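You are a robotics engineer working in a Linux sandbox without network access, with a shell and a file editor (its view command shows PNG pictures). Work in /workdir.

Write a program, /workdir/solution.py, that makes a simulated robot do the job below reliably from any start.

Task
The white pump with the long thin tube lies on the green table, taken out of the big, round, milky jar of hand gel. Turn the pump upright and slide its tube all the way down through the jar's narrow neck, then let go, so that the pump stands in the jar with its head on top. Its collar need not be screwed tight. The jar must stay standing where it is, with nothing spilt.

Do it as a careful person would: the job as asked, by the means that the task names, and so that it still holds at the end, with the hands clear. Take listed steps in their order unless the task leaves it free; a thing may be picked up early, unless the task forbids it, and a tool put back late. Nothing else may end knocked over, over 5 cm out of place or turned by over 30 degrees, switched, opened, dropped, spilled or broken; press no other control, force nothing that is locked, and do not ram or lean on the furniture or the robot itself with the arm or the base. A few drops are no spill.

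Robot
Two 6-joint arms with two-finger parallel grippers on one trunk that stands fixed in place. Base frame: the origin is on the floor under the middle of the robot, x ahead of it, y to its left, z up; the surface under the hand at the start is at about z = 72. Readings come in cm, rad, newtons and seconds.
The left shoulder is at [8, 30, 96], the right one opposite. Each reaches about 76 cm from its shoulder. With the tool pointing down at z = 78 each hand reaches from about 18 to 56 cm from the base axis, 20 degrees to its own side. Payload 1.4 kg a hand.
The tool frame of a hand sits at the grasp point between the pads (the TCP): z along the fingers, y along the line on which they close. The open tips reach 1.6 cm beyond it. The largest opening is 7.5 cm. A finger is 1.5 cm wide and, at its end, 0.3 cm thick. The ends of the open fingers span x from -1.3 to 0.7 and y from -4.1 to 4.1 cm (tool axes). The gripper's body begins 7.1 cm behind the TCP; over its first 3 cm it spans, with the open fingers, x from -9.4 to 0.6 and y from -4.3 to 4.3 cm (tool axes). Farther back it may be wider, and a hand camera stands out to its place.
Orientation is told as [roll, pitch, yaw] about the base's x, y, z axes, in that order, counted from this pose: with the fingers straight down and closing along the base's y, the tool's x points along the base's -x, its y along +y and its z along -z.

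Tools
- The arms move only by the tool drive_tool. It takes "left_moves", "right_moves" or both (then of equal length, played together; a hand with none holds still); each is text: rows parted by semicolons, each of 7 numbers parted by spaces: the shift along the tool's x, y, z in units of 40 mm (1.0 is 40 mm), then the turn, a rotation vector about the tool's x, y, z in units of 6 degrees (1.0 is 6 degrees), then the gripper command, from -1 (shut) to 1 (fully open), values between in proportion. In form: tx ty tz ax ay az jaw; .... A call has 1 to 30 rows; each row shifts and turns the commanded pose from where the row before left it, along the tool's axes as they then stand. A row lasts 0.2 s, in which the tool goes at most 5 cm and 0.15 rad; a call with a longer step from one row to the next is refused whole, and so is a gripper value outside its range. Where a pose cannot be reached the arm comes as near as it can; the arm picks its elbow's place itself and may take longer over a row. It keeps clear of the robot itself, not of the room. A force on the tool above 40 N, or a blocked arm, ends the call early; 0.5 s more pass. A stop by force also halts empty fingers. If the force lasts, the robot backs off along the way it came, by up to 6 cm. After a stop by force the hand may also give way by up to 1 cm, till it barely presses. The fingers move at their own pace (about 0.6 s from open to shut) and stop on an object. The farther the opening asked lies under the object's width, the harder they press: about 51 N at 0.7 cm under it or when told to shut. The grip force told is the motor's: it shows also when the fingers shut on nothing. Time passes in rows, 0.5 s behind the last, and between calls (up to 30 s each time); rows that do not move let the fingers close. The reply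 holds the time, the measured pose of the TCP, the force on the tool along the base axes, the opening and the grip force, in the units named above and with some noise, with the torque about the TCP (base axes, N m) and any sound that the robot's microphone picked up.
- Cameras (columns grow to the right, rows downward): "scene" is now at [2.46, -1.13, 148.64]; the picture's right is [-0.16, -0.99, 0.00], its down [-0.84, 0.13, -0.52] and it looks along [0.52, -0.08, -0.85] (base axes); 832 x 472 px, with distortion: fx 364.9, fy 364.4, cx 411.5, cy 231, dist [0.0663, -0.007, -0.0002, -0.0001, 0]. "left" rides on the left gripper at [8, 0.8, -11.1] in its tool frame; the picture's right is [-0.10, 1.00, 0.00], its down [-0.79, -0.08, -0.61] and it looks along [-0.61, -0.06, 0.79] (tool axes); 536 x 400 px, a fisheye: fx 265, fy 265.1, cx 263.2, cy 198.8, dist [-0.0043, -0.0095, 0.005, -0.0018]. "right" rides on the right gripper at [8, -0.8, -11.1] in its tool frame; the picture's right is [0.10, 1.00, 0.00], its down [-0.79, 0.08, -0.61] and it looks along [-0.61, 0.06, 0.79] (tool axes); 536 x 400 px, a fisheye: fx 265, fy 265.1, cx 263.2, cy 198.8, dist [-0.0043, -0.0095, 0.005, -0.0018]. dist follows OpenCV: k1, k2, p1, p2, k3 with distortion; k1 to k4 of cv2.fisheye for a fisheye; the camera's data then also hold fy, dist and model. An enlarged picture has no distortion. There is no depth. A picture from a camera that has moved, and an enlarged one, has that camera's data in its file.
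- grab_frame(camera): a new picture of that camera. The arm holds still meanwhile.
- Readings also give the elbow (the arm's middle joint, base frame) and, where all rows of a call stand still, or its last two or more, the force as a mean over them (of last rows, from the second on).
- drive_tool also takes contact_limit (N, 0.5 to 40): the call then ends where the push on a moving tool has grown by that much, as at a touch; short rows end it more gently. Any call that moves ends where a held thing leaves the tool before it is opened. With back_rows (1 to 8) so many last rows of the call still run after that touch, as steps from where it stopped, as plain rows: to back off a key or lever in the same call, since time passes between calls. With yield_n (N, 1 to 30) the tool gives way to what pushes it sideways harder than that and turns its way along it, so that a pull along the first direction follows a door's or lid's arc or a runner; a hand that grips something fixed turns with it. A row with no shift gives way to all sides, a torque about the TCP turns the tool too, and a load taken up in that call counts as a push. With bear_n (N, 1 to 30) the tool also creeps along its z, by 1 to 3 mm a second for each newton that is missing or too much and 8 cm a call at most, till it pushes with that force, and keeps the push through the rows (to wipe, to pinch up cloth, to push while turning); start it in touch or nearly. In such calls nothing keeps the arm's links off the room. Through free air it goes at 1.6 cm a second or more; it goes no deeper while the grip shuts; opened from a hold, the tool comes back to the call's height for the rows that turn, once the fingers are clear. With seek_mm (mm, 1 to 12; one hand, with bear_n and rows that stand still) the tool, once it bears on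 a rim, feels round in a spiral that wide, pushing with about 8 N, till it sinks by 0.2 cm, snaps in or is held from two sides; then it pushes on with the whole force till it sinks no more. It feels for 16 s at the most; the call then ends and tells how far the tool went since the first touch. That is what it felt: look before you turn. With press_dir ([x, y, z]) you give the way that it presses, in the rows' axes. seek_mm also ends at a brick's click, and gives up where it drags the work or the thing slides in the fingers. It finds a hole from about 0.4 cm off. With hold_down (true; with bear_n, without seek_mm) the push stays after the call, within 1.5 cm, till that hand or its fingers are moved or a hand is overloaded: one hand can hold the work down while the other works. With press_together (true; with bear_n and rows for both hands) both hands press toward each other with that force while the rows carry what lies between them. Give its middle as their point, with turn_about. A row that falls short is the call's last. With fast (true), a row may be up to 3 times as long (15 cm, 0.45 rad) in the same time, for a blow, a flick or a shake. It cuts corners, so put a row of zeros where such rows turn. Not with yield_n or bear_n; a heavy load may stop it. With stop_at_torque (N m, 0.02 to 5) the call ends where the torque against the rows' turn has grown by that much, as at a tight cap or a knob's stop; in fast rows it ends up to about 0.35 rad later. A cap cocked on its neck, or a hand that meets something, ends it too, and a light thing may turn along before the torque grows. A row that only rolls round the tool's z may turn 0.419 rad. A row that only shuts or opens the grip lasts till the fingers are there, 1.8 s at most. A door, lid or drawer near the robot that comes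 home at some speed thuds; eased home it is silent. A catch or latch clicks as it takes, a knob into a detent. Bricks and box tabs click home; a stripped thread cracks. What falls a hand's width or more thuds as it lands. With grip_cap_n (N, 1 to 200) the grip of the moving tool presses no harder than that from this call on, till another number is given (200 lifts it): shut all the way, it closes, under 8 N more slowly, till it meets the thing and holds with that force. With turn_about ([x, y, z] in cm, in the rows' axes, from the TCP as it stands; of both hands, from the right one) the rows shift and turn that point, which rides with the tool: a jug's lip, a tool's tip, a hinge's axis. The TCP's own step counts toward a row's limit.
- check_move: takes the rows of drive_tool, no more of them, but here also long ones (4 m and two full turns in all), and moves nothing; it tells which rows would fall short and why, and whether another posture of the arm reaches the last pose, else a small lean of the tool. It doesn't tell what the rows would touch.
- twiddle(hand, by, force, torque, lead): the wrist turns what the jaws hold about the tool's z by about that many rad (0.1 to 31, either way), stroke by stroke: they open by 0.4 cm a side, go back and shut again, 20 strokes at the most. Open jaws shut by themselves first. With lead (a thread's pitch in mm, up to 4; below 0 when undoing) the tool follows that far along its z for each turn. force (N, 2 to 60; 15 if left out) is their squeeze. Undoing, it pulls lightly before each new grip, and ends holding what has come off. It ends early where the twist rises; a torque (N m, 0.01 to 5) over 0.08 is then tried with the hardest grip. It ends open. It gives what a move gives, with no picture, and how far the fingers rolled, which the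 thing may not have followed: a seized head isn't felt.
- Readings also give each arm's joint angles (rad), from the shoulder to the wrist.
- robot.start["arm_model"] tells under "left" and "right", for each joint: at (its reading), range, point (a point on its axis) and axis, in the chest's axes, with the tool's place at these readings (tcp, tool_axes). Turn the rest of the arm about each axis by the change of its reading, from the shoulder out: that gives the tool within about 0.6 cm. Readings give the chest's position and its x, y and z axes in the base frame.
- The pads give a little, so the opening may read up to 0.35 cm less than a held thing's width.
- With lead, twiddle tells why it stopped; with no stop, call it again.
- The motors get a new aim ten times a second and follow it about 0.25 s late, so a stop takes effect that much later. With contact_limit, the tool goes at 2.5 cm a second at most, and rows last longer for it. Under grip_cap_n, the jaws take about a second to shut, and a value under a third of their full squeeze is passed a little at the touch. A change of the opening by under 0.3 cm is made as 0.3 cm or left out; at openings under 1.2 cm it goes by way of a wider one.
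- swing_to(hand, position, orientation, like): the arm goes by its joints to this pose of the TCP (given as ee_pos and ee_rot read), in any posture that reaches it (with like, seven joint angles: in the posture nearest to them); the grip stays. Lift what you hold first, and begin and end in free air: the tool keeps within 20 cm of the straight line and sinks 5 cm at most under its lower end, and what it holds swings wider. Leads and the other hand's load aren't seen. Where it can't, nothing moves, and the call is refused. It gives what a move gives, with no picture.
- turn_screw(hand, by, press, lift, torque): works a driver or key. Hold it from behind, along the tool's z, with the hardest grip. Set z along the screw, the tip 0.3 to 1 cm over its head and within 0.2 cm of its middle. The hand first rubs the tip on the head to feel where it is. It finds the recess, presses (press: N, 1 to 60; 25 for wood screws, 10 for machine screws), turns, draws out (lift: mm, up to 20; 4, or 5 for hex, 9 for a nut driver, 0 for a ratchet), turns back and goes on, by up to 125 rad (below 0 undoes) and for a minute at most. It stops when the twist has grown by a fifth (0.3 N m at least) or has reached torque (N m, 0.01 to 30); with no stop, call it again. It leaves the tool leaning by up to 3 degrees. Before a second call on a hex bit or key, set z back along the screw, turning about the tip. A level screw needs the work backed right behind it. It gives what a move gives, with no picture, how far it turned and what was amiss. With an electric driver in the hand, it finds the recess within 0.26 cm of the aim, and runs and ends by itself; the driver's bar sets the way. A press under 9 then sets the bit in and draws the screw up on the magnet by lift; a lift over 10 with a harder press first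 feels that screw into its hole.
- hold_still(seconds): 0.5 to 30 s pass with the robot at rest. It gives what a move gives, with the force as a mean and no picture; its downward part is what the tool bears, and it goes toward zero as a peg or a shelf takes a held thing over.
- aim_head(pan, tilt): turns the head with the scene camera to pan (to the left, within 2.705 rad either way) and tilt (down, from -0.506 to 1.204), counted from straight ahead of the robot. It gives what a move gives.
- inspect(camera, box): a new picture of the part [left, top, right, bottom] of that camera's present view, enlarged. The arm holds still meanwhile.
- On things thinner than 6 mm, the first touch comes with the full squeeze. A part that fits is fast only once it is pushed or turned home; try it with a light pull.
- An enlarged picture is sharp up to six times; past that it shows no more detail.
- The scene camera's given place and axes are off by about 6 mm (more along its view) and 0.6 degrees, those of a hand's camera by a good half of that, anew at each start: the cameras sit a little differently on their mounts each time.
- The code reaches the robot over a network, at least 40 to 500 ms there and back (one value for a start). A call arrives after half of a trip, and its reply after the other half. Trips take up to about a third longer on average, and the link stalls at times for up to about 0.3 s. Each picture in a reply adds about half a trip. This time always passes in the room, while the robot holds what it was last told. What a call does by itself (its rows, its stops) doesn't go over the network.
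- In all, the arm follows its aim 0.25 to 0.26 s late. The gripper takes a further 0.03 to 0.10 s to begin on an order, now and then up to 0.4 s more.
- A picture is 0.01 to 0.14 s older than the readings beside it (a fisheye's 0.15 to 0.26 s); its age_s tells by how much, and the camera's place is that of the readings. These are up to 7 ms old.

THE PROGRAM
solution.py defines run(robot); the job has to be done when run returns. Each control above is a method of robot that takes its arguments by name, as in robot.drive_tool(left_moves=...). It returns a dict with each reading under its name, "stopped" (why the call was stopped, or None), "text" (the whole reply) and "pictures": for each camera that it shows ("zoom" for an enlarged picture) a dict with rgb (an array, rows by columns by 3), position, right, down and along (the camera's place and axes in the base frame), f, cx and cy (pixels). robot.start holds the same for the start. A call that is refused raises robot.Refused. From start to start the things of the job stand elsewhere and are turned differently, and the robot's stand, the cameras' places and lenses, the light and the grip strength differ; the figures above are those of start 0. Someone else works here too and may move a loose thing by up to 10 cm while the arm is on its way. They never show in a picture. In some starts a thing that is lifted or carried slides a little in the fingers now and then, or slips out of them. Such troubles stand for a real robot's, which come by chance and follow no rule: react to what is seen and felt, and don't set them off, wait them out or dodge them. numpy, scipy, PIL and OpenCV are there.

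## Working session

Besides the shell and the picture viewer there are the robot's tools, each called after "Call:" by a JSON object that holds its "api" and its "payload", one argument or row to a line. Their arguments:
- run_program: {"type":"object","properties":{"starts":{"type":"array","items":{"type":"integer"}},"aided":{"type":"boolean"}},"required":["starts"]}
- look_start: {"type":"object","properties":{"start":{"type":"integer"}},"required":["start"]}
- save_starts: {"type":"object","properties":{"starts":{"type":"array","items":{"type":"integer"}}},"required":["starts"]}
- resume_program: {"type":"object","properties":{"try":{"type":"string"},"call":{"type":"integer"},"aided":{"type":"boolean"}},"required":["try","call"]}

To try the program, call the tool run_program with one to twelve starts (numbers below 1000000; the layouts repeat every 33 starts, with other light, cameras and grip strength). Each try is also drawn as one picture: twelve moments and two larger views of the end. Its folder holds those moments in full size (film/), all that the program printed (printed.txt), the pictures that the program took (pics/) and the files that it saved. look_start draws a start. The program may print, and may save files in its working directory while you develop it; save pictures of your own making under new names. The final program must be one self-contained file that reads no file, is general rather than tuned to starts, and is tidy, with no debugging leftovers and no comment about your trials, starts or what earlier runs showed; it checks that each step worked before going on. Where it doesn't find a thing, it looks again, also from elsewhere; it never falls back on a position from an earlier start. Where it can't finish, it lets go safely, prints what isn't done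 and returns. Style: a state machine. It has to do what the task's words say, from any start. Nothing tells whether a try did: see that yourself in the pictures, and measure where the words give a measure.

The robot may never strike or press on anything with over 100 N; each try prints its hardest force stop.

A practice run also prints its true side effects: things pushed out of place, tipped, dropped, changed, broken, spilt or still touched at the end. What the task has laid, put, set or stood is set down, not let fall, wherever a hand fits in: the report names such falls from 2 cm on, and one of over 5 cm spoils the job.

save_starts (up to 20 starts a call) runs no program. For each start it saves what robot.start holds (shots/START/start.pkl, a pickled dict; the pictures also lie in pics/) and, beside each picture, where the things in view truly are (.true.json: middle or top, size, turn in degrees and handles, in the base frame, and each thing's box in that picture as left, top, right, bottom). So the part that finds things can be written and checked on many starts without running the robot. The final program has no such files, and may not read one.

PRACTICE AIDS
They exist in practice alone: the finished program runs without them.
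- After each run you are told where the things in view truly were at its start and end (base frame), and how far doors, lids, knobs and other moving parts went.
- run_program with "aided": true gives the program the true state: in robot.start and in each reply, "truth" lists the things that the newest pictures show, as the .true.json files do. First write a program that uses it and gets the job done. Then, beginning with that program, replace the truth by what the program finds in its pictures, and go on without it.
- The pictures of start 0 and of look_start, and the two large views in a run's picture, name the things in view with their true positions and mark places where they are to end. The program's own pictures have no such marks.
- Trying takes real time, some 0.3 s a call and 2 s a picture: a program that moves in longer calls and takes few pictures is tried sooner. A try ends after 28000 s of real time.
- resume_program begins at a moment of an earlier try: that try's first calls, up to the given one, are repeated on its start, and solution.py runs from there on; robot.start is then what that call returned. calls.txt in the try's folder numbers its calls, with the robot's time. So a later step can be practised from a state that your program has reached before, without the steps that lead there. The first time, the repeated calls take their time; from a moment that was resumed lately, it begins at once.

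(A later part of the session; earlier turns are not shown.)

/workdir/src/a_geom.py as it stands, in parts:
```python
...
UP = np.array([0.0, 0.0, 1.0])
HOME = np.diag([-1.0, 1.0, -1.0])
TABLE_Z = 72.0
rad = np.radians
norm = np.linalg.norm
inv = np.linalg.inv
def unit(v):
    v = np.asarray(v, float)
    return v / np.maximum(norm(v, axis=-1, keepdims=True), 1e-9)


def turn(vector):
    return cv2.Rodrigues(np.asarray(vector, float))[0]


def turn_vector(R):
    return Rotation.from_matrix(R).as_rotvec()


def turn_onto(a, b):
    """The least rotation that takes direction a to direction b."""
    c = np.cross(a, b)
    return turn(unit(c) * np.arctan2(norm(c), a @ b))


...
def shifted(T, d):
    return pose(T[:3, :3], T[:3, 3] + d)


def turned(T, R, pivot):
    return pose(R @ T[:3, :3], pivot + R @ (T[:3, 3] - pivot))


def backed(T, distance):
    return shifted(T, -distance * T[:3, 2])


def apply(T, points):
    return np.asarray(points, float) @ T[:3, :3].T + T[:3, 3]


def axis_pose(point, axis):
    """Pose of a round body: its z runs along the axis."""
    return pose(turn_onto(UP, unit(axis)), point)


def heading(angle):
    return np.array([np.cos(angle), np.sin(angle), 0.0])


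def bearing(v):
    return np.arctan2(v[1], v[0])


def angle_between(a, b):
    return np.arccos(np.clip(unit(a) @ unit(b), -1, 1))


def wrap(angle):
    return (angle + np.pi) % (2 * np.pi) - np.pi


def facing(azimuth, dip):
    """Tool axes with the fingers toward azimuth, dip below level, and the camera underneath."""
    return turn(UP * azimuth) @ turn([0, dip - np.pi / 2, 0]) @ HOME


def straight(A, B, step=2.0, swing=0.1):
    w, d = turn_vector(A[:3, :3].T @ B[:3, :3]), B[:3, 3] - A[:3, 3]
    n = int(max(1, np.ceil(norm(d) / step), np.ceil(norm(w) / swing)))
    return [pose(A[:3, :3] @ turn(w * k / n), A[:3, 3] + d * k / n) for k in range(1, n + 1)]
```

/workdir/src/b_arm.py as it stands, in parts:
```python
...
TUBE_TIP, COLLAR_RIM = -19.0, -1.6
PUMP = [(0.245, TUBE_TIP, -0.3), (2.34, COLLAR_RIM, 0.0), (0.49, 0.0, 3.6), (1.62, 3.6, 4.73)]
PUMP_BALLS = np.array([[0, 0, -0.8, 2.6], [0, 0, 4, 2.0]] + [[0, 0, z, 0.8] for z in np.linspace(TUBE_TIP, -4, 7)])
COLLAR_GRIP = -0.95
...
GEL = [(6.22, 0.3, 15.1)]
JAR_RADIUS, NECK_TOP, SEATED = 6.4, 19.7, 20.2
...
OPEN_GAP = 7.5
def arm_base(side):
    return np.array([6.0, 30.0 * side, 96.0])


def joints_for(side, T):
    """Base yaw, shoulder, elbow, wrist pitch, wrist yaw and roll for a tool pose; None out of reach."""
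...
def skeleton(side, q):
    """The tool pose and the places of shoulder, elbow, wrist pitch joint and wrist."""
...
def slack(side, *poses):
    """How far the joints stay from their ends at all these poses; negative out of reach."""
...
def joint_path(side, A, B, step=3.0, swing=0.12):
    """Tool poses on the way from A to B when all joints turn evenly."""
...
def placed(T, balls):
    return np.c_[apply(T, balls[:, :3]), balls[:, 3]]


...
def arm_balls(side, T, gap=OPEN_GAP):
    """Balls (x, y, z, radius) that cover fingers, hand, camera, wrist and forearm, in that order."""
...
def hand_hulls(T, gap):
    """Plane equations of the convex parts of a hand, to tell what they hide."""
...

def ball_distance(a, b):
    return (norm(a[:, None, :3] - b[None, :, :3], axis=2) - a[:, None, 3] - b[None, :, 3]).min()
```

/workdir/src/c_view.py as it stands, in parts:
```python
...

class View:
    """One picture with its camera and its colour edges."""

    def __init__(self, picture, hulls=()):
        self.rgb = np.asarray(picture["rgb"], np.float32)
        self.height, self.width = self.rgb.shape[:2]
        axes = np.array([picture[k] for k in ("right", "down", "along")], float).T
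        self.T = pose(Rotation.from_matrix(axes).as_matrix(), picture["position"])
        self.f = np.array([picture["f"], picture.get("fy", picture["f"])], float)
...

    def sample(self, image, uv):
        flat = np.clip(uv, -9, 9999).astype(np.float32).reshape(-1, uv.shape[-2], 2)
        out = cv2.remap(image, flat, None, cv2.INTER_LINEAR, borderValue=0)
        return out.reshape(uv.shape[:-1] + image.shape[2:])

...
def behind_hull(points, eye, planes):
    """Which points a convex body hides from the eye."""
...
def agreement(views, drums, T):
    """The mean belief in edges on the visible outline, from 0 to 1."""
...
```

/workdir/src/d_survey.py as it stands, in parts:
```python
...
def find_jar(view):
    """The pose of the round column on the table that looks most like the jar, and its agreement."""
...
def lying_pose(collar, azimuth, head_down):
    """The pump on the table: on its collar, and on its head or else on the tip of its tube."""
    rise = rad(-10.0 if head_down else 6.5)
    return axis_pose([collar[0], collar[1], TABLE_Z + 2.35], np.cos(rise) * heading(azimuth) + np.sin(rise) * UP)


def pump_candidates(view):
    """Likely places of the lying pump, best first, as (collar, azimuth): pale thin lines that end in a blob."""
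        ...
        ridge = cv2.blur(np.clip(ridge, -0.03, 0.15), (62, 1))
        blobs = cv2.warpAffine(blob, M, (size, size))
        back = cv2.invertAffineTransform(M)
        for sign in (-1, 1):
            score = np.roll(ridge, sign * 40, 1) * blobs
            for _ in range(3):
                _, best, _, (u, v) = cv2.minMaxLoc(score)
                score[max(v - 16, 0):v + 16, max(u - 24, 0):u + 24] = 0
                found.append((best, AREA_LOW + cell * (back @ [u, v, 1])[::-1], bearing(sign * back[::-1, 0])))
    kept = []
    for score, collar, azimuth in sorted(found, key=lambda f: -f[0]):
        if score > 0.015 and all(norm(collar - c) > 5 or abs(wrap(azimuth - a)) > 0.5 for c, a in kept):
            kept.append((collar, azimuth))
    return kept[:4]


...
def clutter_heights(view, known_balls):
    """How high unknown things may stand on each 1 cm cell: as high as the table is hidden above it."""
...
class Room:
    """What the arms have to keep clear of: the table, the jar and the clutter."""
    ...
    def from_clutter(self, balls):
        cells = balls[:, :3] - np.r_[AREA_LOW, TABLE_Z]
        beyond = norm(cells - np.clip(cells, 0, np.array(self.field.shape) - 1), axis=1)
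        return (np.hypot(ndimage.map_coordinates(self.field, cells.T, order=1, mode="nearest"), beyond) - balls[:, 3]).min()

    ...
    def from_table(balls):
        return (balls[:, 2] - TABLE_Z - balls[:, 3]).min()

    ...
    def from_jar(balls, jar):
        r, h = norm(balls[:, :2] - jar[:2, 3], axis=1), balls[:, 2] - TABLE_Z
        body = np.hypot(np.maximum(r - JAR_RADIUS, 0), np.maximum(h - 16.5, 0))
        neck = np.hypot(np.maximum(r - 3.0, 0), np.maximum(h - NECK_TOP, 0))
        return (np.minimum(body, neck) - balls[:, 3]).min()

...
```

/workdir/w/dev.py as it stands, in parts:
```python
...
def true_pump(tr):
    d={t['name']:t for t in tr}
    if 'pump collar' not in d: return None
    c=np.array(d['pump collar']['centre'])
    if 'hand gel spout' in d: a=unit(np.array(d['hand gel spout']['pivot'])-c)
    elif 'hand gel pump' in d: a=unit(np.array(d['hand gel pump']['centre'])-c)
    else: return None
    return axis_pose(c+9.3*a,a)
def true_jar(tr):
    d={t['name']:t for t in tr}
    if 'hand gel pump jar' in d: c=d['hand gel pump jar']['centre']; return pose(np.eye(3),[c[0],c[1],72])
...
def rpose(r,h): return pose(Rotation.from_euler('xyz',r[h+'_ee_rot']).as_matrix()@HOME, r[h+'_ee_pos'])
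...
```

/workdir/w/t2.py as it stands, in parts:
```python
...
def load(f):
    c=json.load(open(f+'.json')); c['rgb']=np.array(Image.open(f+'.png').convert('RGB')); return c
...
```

View /workdir/w/sheet.png

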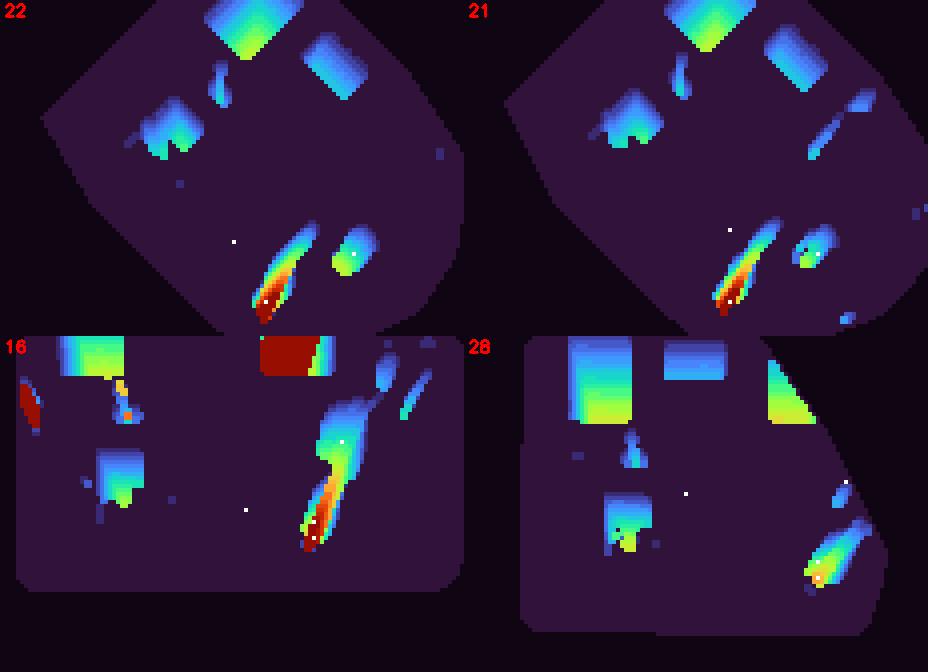

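```bash
cd /workdir; python3 - <<'E'
s=open('/workdir/src/c_view.py').read()
i=s.index('class View:'); j=s.index('    def sample(self')
s=s[:i]+'''class Camera:
    """A camera's pose and lens."""

    def __init__(self, picture):
        self.height, self.width = picture["rgb"].shape[:2]
        axes = np.array([picture[k] for k in ("right", "down", "along")], float).T
        self.T = pose(Rotation.from_matrix(axes).as_matrix(), picture["position"])
        self.f = np.array([picture["f"], picture.get("fy", picture["f"])], float)
        self.centre = np.array([picture["cx"], picture["cy"]], float)
        self.model, self.dist = picture.get("model"), picture.get("dist")

    @property
    def eye(self):
        return self.T[:3, 3]

    def moved(self, motion):
        other = copy.copy(self)
        other.T = motion @ self.T
        return other

    def project(self, points):
        c = (np.asarray(points, float) - self.eye) @ self.T[:3, :3]
        if self.model == "fisheye":
            r = np.maximum(norm(c[..., :2], axis=-1, keepdims=True), 1e-9)
            t = np.arctan2(r, c[..., 2:])
            xy = c[..., :2] / r * t * (1 + sum(k * np.minimum(t, 1.3) ** (2 * i + 2) for i, k in enumerate(self.dist)))
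        else:
            xy = c[..., :2] / np.maximum(c[..., 2:], 1e-3)
            if self.dist is not None:
                r2 = np.minimum((xy ** 2).sum(-1, keepdims=True), 3.0)
                xy = xy * (1 + self.dist[0] * r2 + self.dist[1] * r2 ** 2)
        return xy * self.f + self.centre

    def inside(self, uv, border=2):
        return ((uv >= border) & (uv < np.array([self.width, self.height]) - 1 - border)).all(-1)

    def pixels_per_cm(self, point):
        d = np.asarray(point) - self.eye
        return self.f[0] / (norm(d) if self.model == "fisheye" else max(d @ self.T[:3, 2], 1.0))


class View(Camera):
    """One picture with its colour edges; hulls are the convex bodies that may hide what is sought."""

    def __init__(self, picture, hulls=()):
        super().__init__(picture)
        self.rgb = np.asarray(picture["rgb"], np.float32)
        self.hulls = list(hulls)
        r, g, b = cv2.split(cv2.GaussianBlur(self.rgb, (0, 0), 0.9))
        self.green = (g - (r + b) / 2) / (r + g + b + 15)
        self.light = (r + g + b) / 3
        channels = np.dstack([self.light, 1.5 * (g - (r + b) / 2), 0.5 * (r - b)])
        gx = cv2.Scharr(channels, -1, 1, 0, scale=1 / 32)
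        gy = cv2.Scharr(channels, -1, 0, 1, scale=1 / 32)
        self.tensor = np.dstack([(gx * gx).sum(2), (gx * gy).sum(2), (gy * gy).sum(2)])
        self.grain = max(0.5, float(np.sqrt(np.percentile(self.tensor[..., 0] + self.tensor[..., 2], 35))))
        self.maps = {}

'''+s[j:]
open('/workdir/src/c_view.py','w').write(s)
s=open('/workdir/src/a_geom.py').read()
s='''"""Puts the pump back into the jar of hand gel.

The left hand takes the lying pump by its tube and holds it up; the right hand takes it by the collar and
lowers it through the neck, watched by the head camera and the left hand's camera. The arms' readings are
only roughly true, so every approach goes by outlines fitted to pictures.
"""

import copy
import itertools

'''+s
open('/workdir/src/a_geom.py','w').write(s)
s=open('/workdir/src/b_arm.py').read()
s=s.replace('''def ball_distance''','''def gel_hull(jar):
    radius, low, high = GEL[0]
    ring = [radius * heading(a) + h * UP for a in np.arange(12) * np.pi / 6 for h in (low, high)]
    return ConvexHull(apply(jar, ring)).equations


def ball_distance''')
open('/workdir/src/b_arm.py','w').write(s)
s=open('/workdir/src/d_survey.py').read()
s=s.replace("(back @ [u, v, 1])[::-1]","(back @ [u - 10 * sign, v, 1])[::-1]")
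open('/workdir/src/d_survey.py','w').write(s)
E
cat > src/e_plan.py <<'E'

# ---------------------------------------------------------------- choosing poses

LEFT, RIGHT = 1, -1
PICK_GAP, COLLAR_GAP = 4.5, 4.7
LOOK_FROM, BACK_OFF = 10.0, 7.0
HOVER = NECK_TOP - TUBE_TIP + 3.0


def best_of(scored):
    """The option with the highest score among (score, option) pairs; None if there is none."""
    return max(scored, key=lambda pair: pair[0], default=(0, None))[1]


def ease(joint_slack, clearance):
    """Scores a pose by its room at the joints and around the arm."""
    return min(joint_slack, 0.35) / 0.35 + 2 * min(clearance, 6.0) / 6.0 + min(clearance - 2.5, 0)


def parked(side):
    return pose(facing(0, rad(50)), [38, 38 * side, 110])


def raised(side, T, height):
    """A pose at that height above T, tipped up and drawn back no more than the arm needs."""
    out = unit((T[:3, 3] - arm_base(side)) * [1, 1, 0])
    for back, tip in sorted(itertools.product(range(0, 25, 4), range(0, 61, 10)), key=lambda o: 4 * o[0] + o[1]):
        above = pose(turn(np.cross(out, UP) * rad(tip)) @ T[:3, :3], [*(T[:2, 3] - back * out[:2]), max(height, T[2, 3])])
        if slack(side, above) > 0.12:
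            return above
    return T


def tube_grasp(pump, place, lean, spin, depth, flipped):
    """The tool pose on the lying pump's tube; the hand's camera is on the tip's side unless flipped."""
    axis = pump[:3, 2]
    x = axis if flipped else -axis
    y = unit(np.cross(x, UP))
    R = turn(-x * spin) @ np.array([x, y, np.cross(x, y)]).T @ turn([0, -lean, 0])
    return backed(pose(R, apply(pump, [0, 0, place])), -depth)


def look_pose(grasp, flipped):
    """From where the hand's camera has the whole pump in sight."""
    return shifted(backed(grasp, LOOK_FROM), 7.0 * flipped * grasp[:3, 0])


def plan_pick(side, pump, room, jar, flipped=False, step=5):
    """The best (place, lean, spin, depth, flipped) for taking the lying pump by its tube."""
    corners = [(x, y * (PICK_GAP / 2 + 0.35), 1.6) for x in (-1.3, 0.7) for y in (-1, 1)]
    scored = []
    for place, lean, spin in itertools.product((-8.5, -11, -13.5), rad(range(-10, 46, step)), rad(range(-40, 41, step))):
        grasp = tube_grasp(pump, place, lean, spin, 0, flipped)
        depth = min(0.4, (apply(grasp, corners)[:, 2].min() - TABLE_Z - 0.4) / -grasp[2, 2])
        if depth < -0.8 or slack(side, grasp) < 0.1:
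            continue
        grasp = backed(grasp, -depth)
        poses = grasp, look_pose(grasp, flipped), shifted(grasp, 4 * UP)
        joint_slack = slack(side, *poses)
        if joint_slack < 0.1:
            continue
        low, high = arm_balls(side, grasp, PICK_GAP), arm_balls(side, poses[1])
        clearance = min(room.from_jar(np.vstack([low, high]), jar), room.from_clutter(low) + 2.5,
                        room.from_clutter(high) + 1, room.from_table(low[8:]) + 1.5)
        cost = 0.7 * abs(lean) + 0.7 * abs(spin) + 0.04 * abs(place + 10) + 0.8 * (0.4 - depth)
        if clearance > 1:
            scored.append((ease(joint_slack, clearance) - cost, (place, lean, spin, depth, flipped)))
    return best_of(scored)


def collar_hold(dip):
    """The pump's pose in a hand that holds its collar with the fingers dip below level."""
    return inv(pose(facing(0, dip), COLLAR_GRIP * UP))


def holding(held, top, axis, azimuth):
    """The tool pose that puts the held pump's collar at top and its axis along axis, the fingers toward azimuth."""
    R = turn_onto(held[:3, 2], UP)
    R = turn_onto(UP, axis) @ turn(UP * (azimuth - bearing(R[:, 2]))) @ R
    return pose(R, top - R @ held[:3, 3])


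def over_jar(held, jar, azimuth, height):
    return holding(held, jar[:3, 3] + height * UP, UP, azimuth)


def plan_insertion(holds, room, jar, eye):
    """The best (hold, azimuth) for the right hand to lower the pump with, unhidden from the eye."""
    scored = []
    for held, azimuth in itertools.product(holds, rad(range(-50, 121, 5))):
        poses = [over_jar(held, jar, azimuth, h) for h in (SEATED - 1, SEATED + 9, HOVER + 1)]
        poses.append(backed(poses[0], BACK_OFF - 2))
        joint_slack = slack(RIGHT, *poses)
        if joint_slack < 0.03:
            continue
        balls = np.vstack([arm_balls(RIGHT, T) for T in poses[::3]])
        clearance = min(room.from_clutter(balls), room.from_jar(balls[8:16], jar) + 3)
        aside = np.clip(wrap(azimuth - bearing(jar[:3, 3] - eye)), -0.5, 1.1)
        dip = -np.arcsin(poses[0][2, 2])
        scored.append((ease(joint_slack, clearance) + 0.7 * aside - 0.8 * abs(dip - rad(22)), (held, azimuth)))
    return best_of(scored)


def plan_handover(held, hold, room, jar):
    """Poses of the left hand, which has the pump as held, and of the right hand, which is to take it as hold."""
    offers = []
    for top in itertools.product((46, 50, 54, 58), (-2, 4, 10), (112, 116)):
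        for azimuth, tilt in itertools.product(rad(range(-85, -10, 15)), rad((-12, 0, 12, 24))):
            give = holding(held, np.array(top, float), np.cos(tilt) * UP + np.sin(tilt) * heading(azimuth), azimuth)
            joint_slack = slack(LEFT, give, backed(give, BACK_OFF))
            if joint_slack > 0.12:
                balls = np.vstack([arm_balls(LEFT, give, 0.5), placed(give @ held, PUMP_BALLS)])
                offers.append((ease(joint_slack, room.clearance(balls, jar)) - 0.8 * abs(tilt) - 0.03 * top[2], give))
    scored = []
    for score, give in sorted(offers, key=lambda offer: -offer[0])[:120]:
        pump, giver = give @ held, arm_balls(LEFT, give)
        for azimuth in rad(range(20, 101, 10)):
            take = holding(hold, pump[:3, 3], pump[:3, 2], azimuth)
            joint_slack = slack(RIGHT, take, backed(take, LOOK_FROM))
            if joint_slack > 0.12:
                balls = arm_balls(RIGHT, take)
                clearance = min(room.clearance(np.vstack([balls, arm_balls(RIGHT, backed(take, LOOK_FROM))]), jar),
                                ball_distance(balls, giver) + 2)
                apart = abs(wrap(azimuth - bearing(give[:3, 2])))
                scored.append((score + ease(joint_slack, clearance) - 0.4 * abs(apart - rad(120)), (give, take)))
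    return best_of(scored)


def jar_marks(jar, height=NECK_TOP):
    """Points that frame the jar and what stands over it up to that height."""
    ring = [JAR_RADIUS * heading(a) + h * UP for a in np.arange(8) * np.pi / 4 for h in (0, 15)]
    return apply(jar, ring + [height * UP])


def plan_watch(mount, room, jar, eye, others):
    """The left hand's pose for watching the neck from the side; mount is its camera in the tool's frame."""
    neck, marks = jar[:3, 3] + NECK_TOP * UP, jar_marks(jar, SEATED + 6)
    own_hand = hand_hulls(np.eye(4), OPEN_GAP)
    sight = np.c_[np.linspace(eye, neck, 25), np.full(25, 8.0)]
    scored = []
    for azimuth, distance, height, below in itertools.product(rad(range(-110, -29, 10)), range(26, 60, 6),
                                                              range(104, 129, 6), rad((14, 20, 26))):
        spot = np.r_[(neck - distance * heading(azimuth))[:2], height]
        slope = np.arctan2(height - neck[2], distance)
        R = facing(azimuth, slope + below)
        T = pose(R, spot - R @ mount.eye)
        joint_slack = slack(LEFT, T)
        if joint_slack < 0.1:
            continue
        local, balls = apply(inv(T), marks), arm_balls(LEFT, T)
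        shown = mount.inside(mount.project(local), 15) & ~np.any([behind_hull(local, mount.eye, h) for h in own_hand], 0)
        clearance = min(room.clearance(balls, jar), ball_distance(balls, others) - 2, ball_distance(balls, sight) + 3)
        across = abs(np.sin(azimuth - bearing(neck - eye)))
        scored.append((ease(joint_slack + 0.15, clearance) + 4 * shown.mean() + 3 * across
                       + 2.5 * min(slope, 0.65) - 0.025 * distance, T))
    return best_of(scored)

E
cat > src/f_rig.py <<'E'

# ---------------------------------------------------------------- the robot

class Dropped(Exception):
    """The pump has left the hand that held it."""


class Blocked(Exception):
    """A move was cut short."""


class Arm:
    def __init__(self, rig, name, side):
        self.rig, self.name, self.side = rig, name, side
        self.jaw = 1.0
        self.held = None
        self.held_gap = 0.0
        self.mount = Camera(rig.reading["pictures"][name]).moved(inv(self.pose))

    @property
    def pose(self):
        reading = self.rig.reading
        return pose(Rotation.from_euler("xyz", reading[self.name + "_ee_rot"]).as_matrix() @ HOME, reading[self.name + "_ee_pos"])

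    @property
    def gap(self):
        return max(self.rig.reading[self.name + "_finger_gap"], 0.0)

    def balls(self, T=None):
        T = self.pose if T is None else T
        balls = arm_balls(self.side, T, self.gap)
        return balls if self.held is None else np.vstack([balls, placed(T @ self.held, PUMP_BALLS)])

    def hulls(self):
        return hand_hulls(self.pose, self.gap)

    def follow(self, poses, **options):
        """Drives through the poses, counted from where the tool is read to be."""
        rows = []
        for A, B in zip([self.pose] + poses, poses):
            step = inv(A) @ B
            rows.append(" ".join("%.4f" % v for v in (*step[:3, 3] / 4, *turn_vector(step[:3, :3]) / rad(6), self.jaw)))
        for first in range(0, len(rows), 30):
            self.rig.reading = self.rig.robot.drive_tool(**{self.name + "_moves": ";".join(rows[first:first + 30])}, **options)
            if self.held is not None and self.gap < 0.5 * self.held_gap:
                self.held = None
                raise Dropped
            if self.rig.reading["stopped"]:
                raise Blocked(self.rig.reading["stopped"])

    def move(self, goal, step=1.5, within=0.3, tries=2):
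        """Goes straight to the goal and makes up for what friction leaves undone."""
        for _ in range(tries):
            self.follow(straight(self.pose, goal, step, 0.06))
            if norm(self.pose[:3, 3] - goal[:3, 3]) < within:
                break

    def open(self, gap=OPEN_GAP):
        self.held, self.jaw = None, 2 * gap / OPEN_GAP - 1
        self.follow([self.pose] * 3)

    def shut(self):
        self.jaw = -1.0
        self.follow([self.pose] * 4)

    def hold(self, held):
        self.held, self.held_gap = held, self.gap


class Rig:
    """The robot's arms and cameras."""

    def __init__(self, robot):
        self.robot, self.reading = robot, robot.start
        self.left, self.right = Arm(self, "left", LEFT), Arm(self, "right", RIGHT)
        self.arms = {"left": self.left, "right": self.right}
        self.head = Camera(robot.start["pictures"]["scene"])

    def aim_head(self, pan, tilt):
        self.reading = self.robot.aim_head(pan=pan, tilt=tilt)
        self.head = self.picture("scene")
        return self.head

    def picture(self, camera):
        hulls = self.arms[camera].hulls() if camera in self.arms else ()
        return View(self.robot.grab_frame(camera=camera)["pictures"][camera], hulls)

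    def close_up(self, name, points, margin):
        """An enlarged picture of the points, with margin cm around them."""
        camera = self.arms[name].mount.moved(self.arms[name].pose) if name in self.arms else self.head
        uv, size = camera.project(points), np.array([camera.width, camera.height])
        half = np.ptp(uv, axis=0) / 2 + margin * camera.pixels_per_cm(np.mean(points, 0))
        shape = np.array([1.0, 1.0]) if name in self.arms else size / size[1]
        half = shape * np.clip((half / shape).max(), size[1] / 12, size[1] / 2 - 1)
        middle = np.clip((uv.min(0) + uv.max(0)) / 2, half, size - half)
        box = [int(v) for v in (*(middle - half), *(middle + half))]
        return View(self.robot.inspect(camera=name, box=box)["pictures"]["zoom"])

E
cat > src/g_job.py <<'E'

# ---------------------------------------------------------------- the job

HEAD_AIMS = [(0.0, 0.85), (0.4, 0.95), (-0.4, 0.95), (0.0, 0.65)]
GOOD_MATCH = 0.42
PUMP_ENDS = [[0, 0, TUBE_TIP], [0, 0, 5]]


class JarMoved(Exception):
    """The jar is no longer where it was seen."""


class Job:
    """The state machine: each state is a method that returns the next state."""

    LIMITS = {"survey": 8, "take": 8, "hover": 8, "seat": 6}

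    def __init__(self, robot):
        self.rig = Rig(robot)
        self.left, self.right = self.rig.left, self.rig.right
        self.room = self.jar = self.pump = None
        self.jar_seen = {}
        self.picker = self.grasp = None
        self.hold = self.azimuth = self.take_pose = self.seen = None
        self.trouble = "the pump is not in the jar"

    def run(self):
        state, visits = "survey", {}
        while state not in ("done", "give_up"):
            visits[state] = visits.get(state, 0) + 1
            if visits[state] > self.LIMITS.get(state, 10):
                self.trouble = "the step '%s' failed too often" % state
                break
            state = self.step(state)
        if state == "done":
            print("Done: the pump stands in the jar.")
        else:
            self.give_up()

    def step(self, state):
        try:
            return getattr(self, state)()
        except Dropped:
            print("The pump slipped out of the hand.")
            return "survey"
        except JarMoved:
            return "refind_jar"
        except (Blocked, self.rig.robot.Refused) as reason:
            print("A move was cut short:", reason)
            return "hover" if self.right.held is not None else "offer" if self.left.held is not None else "survey"

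    # ---- moving

    def travel(self, arm, goal):
        """Goes to the goal by the first route that keeps clear of the room and of the other arm."""
        other = (self.right if arm is self.left else self.left).balls()

        def clearance(T):
            balls = arm.balls(T)
            return min(self.room.clearance(balls, self.jar), ball_distance(balls, other))

        start, routes = arm.pose, [[]]
        for height in (92, 100, 108, 116):
            up, over = raised(arm.side, start, height), raised(arm.side, goal, height)
            routes += [[over], [up], [up, over]]
        routes.append([up, parked(arm.side), over])
        enough, scored = min(4.5, clearance(start) - 0.3, clearance(goal) - 0.3), []
        for route in routes:
            stops = [start] + route + [goal]
            path = [T for A, B in zip(stops, stops[1:]) for T in joint_path(arm.side, A, B)]
            gaps = np.array([clearance(T) for T in path])
            scored.append((gaps.min() - 0.1 * np.maximum(4.5 - gaps, 0).sum(), path))
            if gaps.min() >= enough and (gaps < 3).sum() <= 4:
                scored = scored[-1:]
                break
        arm.follow(best_of(scored))
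        arm.move(goal, tries=1)

    def park(self, arm):
        """Opens the hand and takes it up and out of the head camera's way."""
        if arm.jaw < 1:
            arm.open()
        if norm(arm.pose[:3, 3] - parked(arm.side)[:3, 3]) < 2:
            return
        if self.room is not None:
            return self.travel(arm, parked(arm.side))
        lift = next((h for h in range(12, 0, -1) if slack(arm.side, shifted(arm.pose, h * UP)) > 0.03), 0)
        arm.move(shifted(arm.pose, lift * UP), step=2.5, tries=1)
        up = raised(arm.side, arm.pose, 110)
        arm.follow(joint_path(arm.side, arm.pose, up) + joint_path(arm.side, up, parked(arm.side)))

    # ---- seeing

    def see_jar(self, view):
        """Finds the jar in the head camera's view and measures it in a close-up."""
        jar, match = find_jar(view)
        if match < 0.3:
            return False
        close = self.rig.close_up("scene", jar_marks(jar), 4)
        close.hulls = self.left.hulls() + self.right.hulls()
        jar, match = locate([close], GEL, jar, jar[:3, 3], (3, 3, 0.5, 0.008, 0.008, 0.001), 2.0, 0)
        if match < GOOD_MATCH:
            return False
        self.jar = pose(np.eye(3), [*apply(jar, NECK_TOP * UP)[:2], TABLE_Z])
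        self.jar_seen = {"scene": jar}
        return True

    def see_lying_pump(self, view):
        """The pose of the pump on the table, or None."""
        found = []
        for collar, azimuth in pump_candidates(view):
            guesses = [lying_pose(collar, azimuth, head_down) for head_down in (True, False)]
            close = self.rig.close_up("scene", apply(guesses[0], PUMP_ENDS), 6)
            close.hulls = [gel_hull(self.jar)]
            for guess in guesses:
                pump, match = locate([close], PUMP, guess, guess[:3, 3], (3, 3, 0.4, 0.05, 0.05, 0.2), 4.0, 6)
                found.append((match, pump))
            if max(match for match, _ in found) > 0.6:
                break
        return best_of(pair for pair in found if pair[0] > GOOD_MATCH)

    def see_from_hand(self, arm, expected, distance, lean):
        """The pump's pose by the hand's own camera, true to that hand; None if it isn't there."""
        view = self.rig.picture(arm.name)
        view.hulls = self.left.hulls() + self.right.hulls() + [gel_hull(self.jar)]
        pump, match = locate([view], PUMP, expected, expected[:3, 3], (2, 2, 2, 0.15, 0.15, 0.15), distance, lean)
        return pump if match > GOOD_MATCH else None

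    def view_by_jar(self, name, height, hand):
        """A close-up of the jar, with the camera's pose set right by the jar; hand is the right hand's pose."""
        known = name in self.jar_seen
        expected = self.jar_seen.get(name, self.jar)
        view = self.rig.close_up(name, jar_marks(expected, height), 2.0 if known else 5.0)
        own = self.left.hulls() if name == "left" else []
        view.hulls = own + hand_hulls(expected @ inv(self.jar) @ hand, self.right.gap)
        if known:
            jar, match = locate([view], GEL, expected, expected[:3, 3], (0.3, 0.3, 0.1, 0.003, 0.003, 0.001), 1.0, 0)
        else:
            jar, match = locate([view], GEL, expected, view.eye, (1.2, 1.2, 1.2, 0.08, 0.08, 0.08), 5.5, 6)
        if match < GOOD_MATCH:
            raise JarMoved
        self.jar_seen[name] = jar
        view = view.moved(self.jar @ inv(jar))
        view.hulls = [planes @ jar @ inv(self.jar) for planes in own] + hand_hulls(hand, self.right.gap) + [gel_hull(self.jar)]
        return view

    def see_over_jar(self, distance, lean):
        """The held pump's pose, true to the jar, from the head camera and the left hand's camera."""
        for _ in range(2):
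            expected = self.right.pose @ self.seen
            hand = expected @ inv(self.right.held)
            views = [self.view_by_jar(name, expected[2, 3] - TABLE_Z + 5, hand) for name in ("scene", "left")]
            pump, match = locate(views, PUMP, expected, expected[:3, 3], (1, 1, 1, 0.08, 0.08, 0.08), distance, lean, 1.5)
            if match > GOOD_MATCH:
                self.seen = inv(self.right.pose) @ pump
                return pump
            self.see_in_hand()
            distance, lean = 3.5, 9
        return None

    def see_in_hand(self):
        """Looks how the pump now sits in the right hand."""
        pump = self.see_from_hand(self.right, self.right.pose @ self.right.held, 2.0, 18)
        if pump is not None:
            held = inv(self.right.pose) @ pump
            self.seen = self.seen @ inv(self.right.held) @ held
            self.right.held = held

    # ---- states

    def survey(self):
        """Finds the jar, the pump and the clutter, and chooses the grasps."""
        self.park(self.left)
        self.park(self.right)
        self.jar_seen, self.pump = {}, None
        for pan, tilt in HEAD_AIMS:
            view = self.rig.aim_head(pan, tilt)
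            if self.see_jar(view):
                self.pump = self.see_lying_pump(view)
                if self.pump is not None:
                    break
        else:
            self.trouble = "the %s was not found" % ("pump" if self.jar_seen else "jar")
            return "give_up"
        known = [placed(self.pump, PUMP_BALLS + [0, 0, 0, 1.2]), placed(self.jar, np.array([[0, 0, h, 7.5] for h in (1, 5, 10, 15)]))]
        for arm in (self.left, self.right):
            shoulder, elbow = skeleton(arm.side, joints_for(arm.side, arm.pose))[1][:2]
            known += [arm.balls() + [0, 0, 0, 2], np.c_[np.linspace(shoulder - 8 * UP, elbow, 8), np.full(8, 7.5)]]
        self.room = Room(clutter_heights(view, np.vstack(known)))
        plan = plan_insertion([collar_hold(dip) for dip in rad(range(-5, 41, 5))], self.room, self.jar, view.eye)
        self.picker, self.grasp = self.left, plan_pick(LEFT, self.pump, self.room, self.jar)
        if plan is None or self.grasp is None:
            self.trouble = "the %s is out of reach" % ("jar" if plan is None else "pump")
            return "give_up"
        self.hold, self.azimuth = plan
        return "pick"

    def pick(self):
        """Takes the lying pump by its tube, checking its place twice on the way."""
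        arm, pump = self.picker, self.pump
        self.travel(arm, look_pose(tube_grasp(pump, *self.grasp), self.grasp[-1]))
        pump = self.see_from_hand(arm, pump, 4.5, 9)
        if pump is None:
            return "survey"
        arm.move(backed(tube_grasp(pump, *self.grasp), 3.5))
        pump = self.see_from_hand(arm, pump, 1.5, 3)
        if pump is not None:
            arm.jaw = 2 * PICK_GAP / OPEN_GAP - 1
            arm.move(tube_grasp(pump, *self.grasp), step=0.8, within=0.2, tries=3)
            arm.shut()
            if 0.12 < arm.gap < 1.0:
                arm.hold(inv(arm.pose) @ pump)
                arm.move(shifted(backed(arm.pose, 3), 4 * UP), tries=1)
                return "offer"
            arm.open(PICK_GAP)
        arm.move(backed(arm.pose, BACK_OFF), tries=1)
        return "survey"

    def offer(self):
        """The left hand holds the pump up, head on top, where the right hand can take it."""
        plan = plan_handover(self.left.held, self.hold, self.room, self.jar)
        if plan is None:
            self.trouble = "the hands cannot meet"
            return "give_up"
        self.travel(self.left, plan[0])
        self.travel(self.right, backed(plan[1], LOOK_FROM))
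        self.pump, self.take_pose = self.left.pose @ self.left.held, plan[1]
        return "take"

    def collar_grasp(self, pump):
        """The right hand's pose on the pump's collar that lies nearest to the planned one."""
        R = turn_onto(self.take_pose[:3, :3] @ self.hold[:3, 2], pump[:3, 2]) @ self.take_pose[:3, :3]
        return pose(R, pump[:3, 3] - R @ self.hold[:3, 3])

    def take(self):
        """The right hand closes in on the collar and grips it; then the left hand lets go."""
        right, left = self.right, self.left
        pump = self.see_from_hand(right, self.pump, 5.0, 12)
        for distance in (4.5, 0.0):
            if pump is not None:
                right.move(backed(self.collar_grasp(pump), distance), step=1.2, within=0.2, tries=3)
                pump = self.see_from_hand(right, pump, 1.5, 3)
        if pump is not None:
            if norm(self.collar_grasp(pump)[:3, 3] - right.pose[:3, 3]) > 0.25:
                right.move(self.collar_grasp(pump), within=0.15, tries=3)
            held = inv(right.pose) @ pump
            right.shut()
            if abs(right.gap - COLLAR_GAP) < 0.5:
                right.hold(held)
                self.seen = held
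                left.open(PICK_GAP)
                left.move(backed(left.pose, BACK_OFF), tries=1)
                self.see_in_hand()
                return "hover"
            right.open()
        right.move(backed(self.take_pose, LOOK_FROM), tries=1)
        left.move(left.pose, tries=1)
        return "take"

    def hover(self):
        """Brings the pump upright over the neck, and the left hand's camera beside it."""
        right = self.right
        plan = plan_insertion([self.seen], self.room, self.jar, self.rig.head.eye)
        if plan is None:
            self.trouble = "the jar is out of reach"
            return "give_up"
        self.azimuth = plan[1]
        poses = [over_jar(self.seen, self.jar, self.azimuth, height) for height in (SEATED, HOVER)]
        others = np.vstack([right.balls()] + [right.balls(T) for T in poses])
        self.left.jaw = 1.0
        self.travel(self.left, plan_watch(self.left.mount, self.room, self.jar, self.rig.head.eye, others))
        self.jar_seen.pop("left", None)
        self.view_by_jar("left", NECK_TOP, right.pose)
        self.travel(right, poses[1])
        return "aim"

    def refind_jar(self):
        """Looks for the jar anew."""
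        if self.see_jar(self.rig.picture("scene")):
            return "hover"
        self.trouble = "the jar was lost from sight"
        return "give_up"

    def steer(self, pump, height, within=0.15, tries=3):
        """Moves the pump from its seen pose to stand upright on the jar's axis at that height."""
        goal = turned(self.right.pose, turn_onto(pump[:3, 2], UP), pump[:3, 3])
        self.right.move(shifted(goal, self.jar[:3, 3] + height * UP - pump[:3, 3]), step=1.0, within=within, tries=tries)

    def off_axis(self, pump):
        """How far the pump's axis passes from the middle of the neck."""
        at_neck = pump[:3, 3] + pump[:3, 2] * (TABLE_Z + NECK_TOP - pump[2, 3]) / pump[2, 2]
        return norm(at_neck[:2] - self.jar[:2, 3])

    def aim(self):
        """Sets the tube's tip just over the middle of the neck."""
        distance, lean = 3.5, 9
        for _ in range(6):
            pump = self.see_over_jar(distance, lean)
            if pump is None:
                return "hover"
            above = pump[2, 3] + TUBE_TIP - TABLE_Z - NECK_TOP
            if self.off_axis(pump) < 0.4 and angle_between(pump[:3, 2], UP) < rad(2.5) and above < 2.5:
                return "lower"
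            self.steer(pump, NECK_TOP - TUBE_TIP + 1.5)
            distance, lean = 1.5, 3
        return "hover"

    def lower(self):
        """Slides the tube down the neck in stages, until the collar is just over it."""
        pump = self.right.pose @ self.seen
        for height in (NECK_TOP - TUBE_TIP - 3, SEATED + 8, NECK_TOP - COLLAR_RIM + 1.0):
            self.steer(pump, height, within=0.3, tries=1)
            pump = self.see_over_jar(1.5, 3)
            if pump is None or self.off_axis(pump) > 1.7:
                return "withdraw"
        return "seat"

    def withdraw(self):
        """Draws the pump straight up, clear of the neck, for a new try."""
        self.right.move(shifted(self.right.pose, (TABLE_Z + HOVER - (self.right.pose @ self.seen)[2, 3]) * UP))
        return "hover"

    def seat(self):
        """Centres the collar on the neck and lowers it until it rests there."""
        pump = self.right.pose @ self.seen
        for _ in range(4):
            if self.off_axis(pump) < 0.1 and angle_between(pump[:3, 2], UP) < rad(1.5):
                break
            self.steer(pump, NECK_TOP - COLLAR_RIM + 0.6, within=0.07, tries=4)
            pump = self.see_over_jar(0.8, 1.5)
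            if pump is None:
                return "withdraw"
        self.steer(pump, SEATED - 0.2, within=0.35, tries=2)
        pump = self.see_over_jar(1.5, 3)
        if pump is None:
            return "withdraw"
        if pump[2, 3] < TABLE_Z + SEATED + 0.45:
            return "release"
        self.steer(pump, NECK_TOP - COLLAR_RIM + 0.7)
        return "seat" if self.see_over_jar(1.5, 3) is not None else "withdraw"

    def release(self):
        """Lets go and takes the right hand away."""
        self.right.open()
        self.right.move(backed(self.right.pose, BACK_OFF), tries=1)
        self.park(self.right)
        return "check"

    def check(self):
        """Makes sure that the pump stands upright, all the way down."""
        expected = shifted(self.jar, SEATED * UP)
        views = [self.view_by_jar(name, SEATED + 7, self.right.pose) for name in ("scene", "left")]
        pump, match = locate(views, PUMP, expected, expected[:3, 3], (1, 1, 1, 0.2, 0.2, 0.2), 2.0, 15)
        self.park(self.left)
        if match > GOOD_MATCH and pump[2, 3] < TABLE_Z + SEATED + 0.5 and angle_between(pump[:3, 2], UP) < rad(6):
            return "done"
        return "give_up"

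    def give_up(self):
        print("Not done:", self.trouble)


def run(robot):
    Job(robot).run()
E
cat > src/z_debug.py <<'E'

# ---- development only
import pickle, time, traceback
np.set_printoptions(precision=2, suppress=True, linewidth=170)
LOG=[]; TRUTH={}; CUR={}
def _tp():
    if 'pump collar' not in TRUTH: return None
    c=np.array(TRUTH['pump collar']['centre'])
    if 'hand gel spout' in TRUTH: a=unit(np.array(TRUTH['hand gel spout']['pivot'])-c)
    elif 'hand gel pump' in TRUTH: a=unit(np.array(TRUTH['hand gel pump']['centre'])-c)
    else: return None
    return axis_pose(c+9.3*a,a)
def _tj():
    if 'hand gel pump jar' in TRUTH: return np.array(TRUTH['hand gel pump jar']['centre'])*[1,1,0]+72*UP
class Spy:
    def __init__(s,r): s.r=r; s.start=r.start; s.Refused=r.Refused; s.n=0
    def __getattr__(s,name):
        def call(**k):
            r=getattr(s.r,name)(**k); s.n+=1
            if r.get('truth') and r['pictures']:
                d={t['name']:t for t in r['truth']}
                if 'pump collar' in d:
                    for n in ('hand gel spout','hand gel pump'): TRUTH.pop(n,None)
                TRUTH.update(d)
            if name=='drive_tool':
                h='left' if 'left_moves' in k else 'right'
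                extra=[l[:150] for l in r['text'].split('\n') if not l.startswith(('time_s','left_','right_','chest','head pan')) and 'joints allow' not in l]
                if extra or r['stopped']: print('   !',s.n,h,r['time_s'],r['stopped'],extra,r[h+'_ee_pos'],'gap',r[h+'_finger_gap'])
            return r
        return call
_locate=locate
def locate(views,drums,expected,pivot,spread,distance,lean,lean_step=3.0):
    t=time.time(); T,m=_locate(views,drums,expected,pivot,spread,distance,lean,lean_step)
    who=traceback.extract_stack()[-2].name; job=CUR['job']
    if who in ('find_jar','<listcomp>'): return T,m
    vs=[dict(rgb=v.rgb.astype(np.uint8),position=v.eye.copy(),right=v.T[:3,0],down=v.T[:3,1],along=v.T[:3,2],f=v.f[0],fy=v.f[1],cx=v.centre[0],cy=v.centre[1],model=v.model,dist=v.dist,hulls=list(v.hulls)) for v in views]
    for d,v in zip(vs,views):
        for old in LOG[-6:]:
            for o in old['views']:
                if o['rgb'].shape==d['rgb'].shape and np.array_equal(o['rgb'],d['rgb']): d['rgb']=o['rgb']
    LOG.append(dict(who=who,state=CUR['state'],views=vs,drums=drums,args=(expected,pivot,spread,distance,lean,lean_step),T=T,m=m,tp=_tp(),tj=_tj(),jar=job.jar,reading={k:v for k,v in job.rig.reading.items() if k not in('pictures','truth','text')}))
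    s='  %d c%d %s %s m=%.2f d=%s %.1fdeg'%(len(LOG)-1,job.rig.robot.n,who,'P' if drums is not GEL else 'J',m,T[:3,3]-expected[:3,3],np.degrees(angle_between(T[:3,2],expected[:3,2])))
    if drums is not GEL and len(views)>1:
        s+=' per %s rel %s %s'%(np.array([agreement([v],drums,T) for v in views]),T[:3,3]-job.jar[:3,3],T[:2,2])
        if _tp() is not None and _tj() is not None: s+=' ERR %s %s'%(T[:3,3]-job.jar[:3,3]-_tp()[:3,3]+_tj(),(T-_tp())[:2,2])
    elif drums is not GEL and _tp() is not None: s+=' err %s %.1f'%((T-_tp())[:3,3],np.degrees(angle_between(T[:3,2],_tp()[:3,2])))
    print(s+' %.1fs'%(time.time()-t)); return T,m
_step=Job.step
def step(self,state):
    CUR['state']=state; print('STATE',state,'t',self.rig.reading['time_s'],'call',self.rig.robot.n,'gaps',self.left.gap,self.right.gap)
    n=_step(self,state)
    if state=='survey' and n=='pick': print('  jar',self.jar[:2,3],'true',_tj(),'pump',self.pump[:3,3],self.pump[:3,2],'grasp',np.array(self.grasp,float),'dip %.0f az %.0f'%(np.degrees(-np.arcsin(self.hold[2,2])),np.degrees(self.azimuth)))
    if state=='take' and self.right.held is not None: print('  held',self.right.held[:3,3],self.right.held[:3,2],'planned',self.hold[:3,3],self.hold[:3,2])
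    return n
Job.step=step
def run(robot):
    CUR['job']=job=Job(Spy(robot))
    try: job.run()
    finally: pickle.dump(LOG,open('log.pkl','wb'))
E
cat > mk.sh <<'E'
#!/bin/bash
cd /workdir
if [ "$1" = final ]; then cat src/[a-y]_*.py > solution.py; else cat src/[a-z]_*.py > solution.py; fi
python3 -c "import ast;ast.parse(open('solution.py').read())"; wc -l solution.py; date
E
chmod +x mk.sh; ./mk.sh
cat > w/t5.py <<'E'
exec(open('/workdir/w/dev.py').read())
for s in map(int,sys.argv[1:]):
    st=pickle.load(open(f'shots/{s}/start.pkl','rb')); tr=json.load(open(f'shots/{s}/pics/000_scene.true.json'))['things']
    v=View(st['pictures']['scene']); J=true_jar(tr); P=true_pump(tr)
    if P is None: continue
    balls=[arm_balls(k,rpose(st,h))+[0,0,0,2] for k,h in ((1,'left'),(-1,'right'))]
    for k,h in ((1,'left'),(-1,'right')):
        ch=skeleton(k,joints_for(k,rpose(st,h)))[1]; balls.append(np.c_[np.linspace(ch[0]-8*UP,ch[1],8),np.full(8,7.5)])
    balls=np.vstack(balls+[placed(J,np.array([[0,0,h,8.5] for h in (1,5,10,15)])),placed(P,PUMP_BALLS+[0,0,0,2])])
    t=time.time(); room=Room(clutter_heights(v,balls)); t1=time.time()
    hold,az=plan_insertion([collar_hold(d) for d in rad(range(-5,41,5))],room,J,v.eye); t2=time.time()
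    g=plan_pick(LEFT,P,room,J); t3=time.time(); G=tube_grasp(P,*g); held=inv(G)@P
    give,take=plan_handover(held,hold,room,J); t4=time.time()
    mount=Camera(st['pictures']['left']).moved(inv(rpose(st,'left')))
    ps=[over_jar(hold,J,az,h) for h in (SEATED,HOVER)]
    W=plan_watch(mount,room,J,v.eye,np.vstack([arm_balls(RIGHT,T) for T in ps+[take]])); t5=time.time()
    cam=apply(W,mount.eye); d=J[:3,3]+19.7*UP-cam
    print(s,J[:2,3],'dip %.0f az %.0f sl %.2f cl %.1f'%(np.degrees(-np.arcsin(hold[2,2])),np.degrees(az),slack(RIGHT,*ps),room.from_clutter(arm_balls(RIGHT,ps[0]))),'| pick',g[0],np.degrees(g[1:3]),'%.2f sl %.2f jar %.1f'%(g[3],slack(LEFT,G),room.from_jar(arm_balls(LEFT,G),J)),'| ho',(give@held)[:3,3],(give@held)[:2,2],'az %.0f %.0f'%(np.degrees(bearing(give[:3,2])),np.degrees(bearing(take[:3,2]))),'| watch az %.0f d %.0f z %.0f dip %.0f'%(np.degrees(bearing(d)),norm(d[:2]),cam[2],np.degrees(-np.arcsin(W[2,2]))),np.diff([t,t1,t2,t3,t4,t5]).round(1))
E
python3 w/t5.py 0 1 2 3 6 9 16 18 20 21 22 28 31
```

```text
1285 solution.py
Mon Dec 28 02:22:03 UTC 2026
0 [50.3 -5.2] dip 25 az 80 sl 0.52 cl 4.5 | pick -13.5 [  0. -40.] 0.40 sl 0.37 jar 6.3 | ho [ 58.   4. 112.] [-0.  0.] az -70 50 | watch az -60 d 38 z 116 dip 53 [0.1 0.3 0.2 0.6 0.2]
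1 [ 74.  -11.6] dip 0 az 35 sl 0.44 cl 13.4 | pick -13.5 [  0. -40.] 0.40 sl 0.40 jar 11.0 | ho [ 50.  10. 112.] [-0.  0.] az -40 80 | watch az -60 d 56 z 110 dip 38 [0.1 0.1 0.1 0.9 0.1]
2 [57.9 -1.8] dip 20 az 65 sl 0.51 cl 5.8 | pick -8.5 [  5. -35.] 0.40 sl 0.38 jar 5.0 | ho [ 46.  -2. 112.] [-0.  0.] az -70 50 | watch az -50 d 38 z 116 dip 53 [0.1 0.3 0.3 0.8 0.2]
3 [ 55.6 -18.2] dip 20 az 60 sl 0.58 cl 7.8 | pick -11 [  0. -35.] 0.40 sl 0.53 jar 18.9 | ho [ 46.  -2. 112.] [-0.  0.] az -70 50 | watch az -70 d 50 z 110 dip 40 [0.1 0.3 0.2 1.3 0.3]
6 [43.5 -1.6] dip 20 az -25 sl 0.23 cl 3.0 | pick -11 [  0. -35.] 0.40 sl 0.46 jar 7.8 | ho [ 50.  10. 112.] [-0.  0.] az -40 80 | watch az -60 d 38 z 110 dip 52 [0.1 0.3 0.2 0.9 0.2]
9 [62.1 -2. ] dip 15 az 60 sl 0.44 cl 5.5 | pick -8.5 [ 10. -30.] 0.40 sl 0.46 jar 3.7 | ho [ 46.   4. 116.] [-0.  0.] az -40 80 | watch az -60 d 38 z 110 dip 52 [0.1 0.2 0.2 0.8 0.1]
16 [60.5 -6.3] dip 15 az -20 sl 0.52 cl 5.9 | pick -13.5 [  0. -20.] 0.40 sl 0.49 jar 7.1 | ho [ 46.  -2. 112.] [-0.  0.] az -70 50 | watch az -60 d 38 z 110 dip 52 [0.1 0.2 0.2 0.9 0.2]
18 [ 63.7 -10.4] dip 20 az 0 sl 0.67 cl 8.1 | pick -13.5 [  0. -25.] 0.40 sl 0.40 jar 16.7 | ho [ 46.  -2. 112.] [-0.  0.] az -70 50 | watch az -70 d 38 z 104 dip 44 [0.1 0.3 0.3 1.  0.2]
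20 [ 71.3 -11.3] dip 10 az 30 sl 0.43 cl 6.8 | pick -11 [  0. -35.] 0.40 sl 0.48 jar 14.4 | ho [ 46.  -2. 112.] [-0.  0.] az -70 70 | watch az -60 d 50 z 110 dip 40 [0.1 0.2 0.2 1.4 0.2]
21 [ 46.2 -11.4] dip 40 az 65 sl 0.38 cl 1.2 | pick -13.5 [  0. -30.] 0.40 sl 0.56 jar 14.5 | ho [ 46.   4. 112.] [-0.  0.] az -70 50 | watch az -70 d 44 z 116 dip 49 [0.1 0.2 0.2 0.4 0.2]
22 [42.6 -3.2] dip 10 az -30 sl 0.15 cl 2.0 | pick -13.5 [  0. -30.] 0.40 sl 0.53 jar 8.8 | ho [ 54.   4. 112.] [-0.  0.] az -70 50 | watch az -70 d 38 z 110 dip 52 [0.1 0.3 0.3 0.8 0.2]
28 [64.1 -0.5] dip 10 az 55 sl 0.54 cl 12.9 | pick -8.5 [  0. -30.] 0.40 sl 0.34 jar 5.6 | ho [ 46.  -2. 112.] [-0.  0.] az -55 70 | watch az -60 d 38 z 110 dip 52 [0.1 0.2 0.2 0.8 0.1]
31 [63.9 -2.6] dip 15 az 55 sl 0.35 cl 3.1 | pick -8.5 [ 25. -40.] 0.40 sl 0.83 jar 1.9 | ho [ 58.  -2. 116.] [ 0.12 -0.17] az -55 62 | watch az -50 d 38 z 116 dip 53 [0.1 0.2 0.1 0.7 0.1]
```

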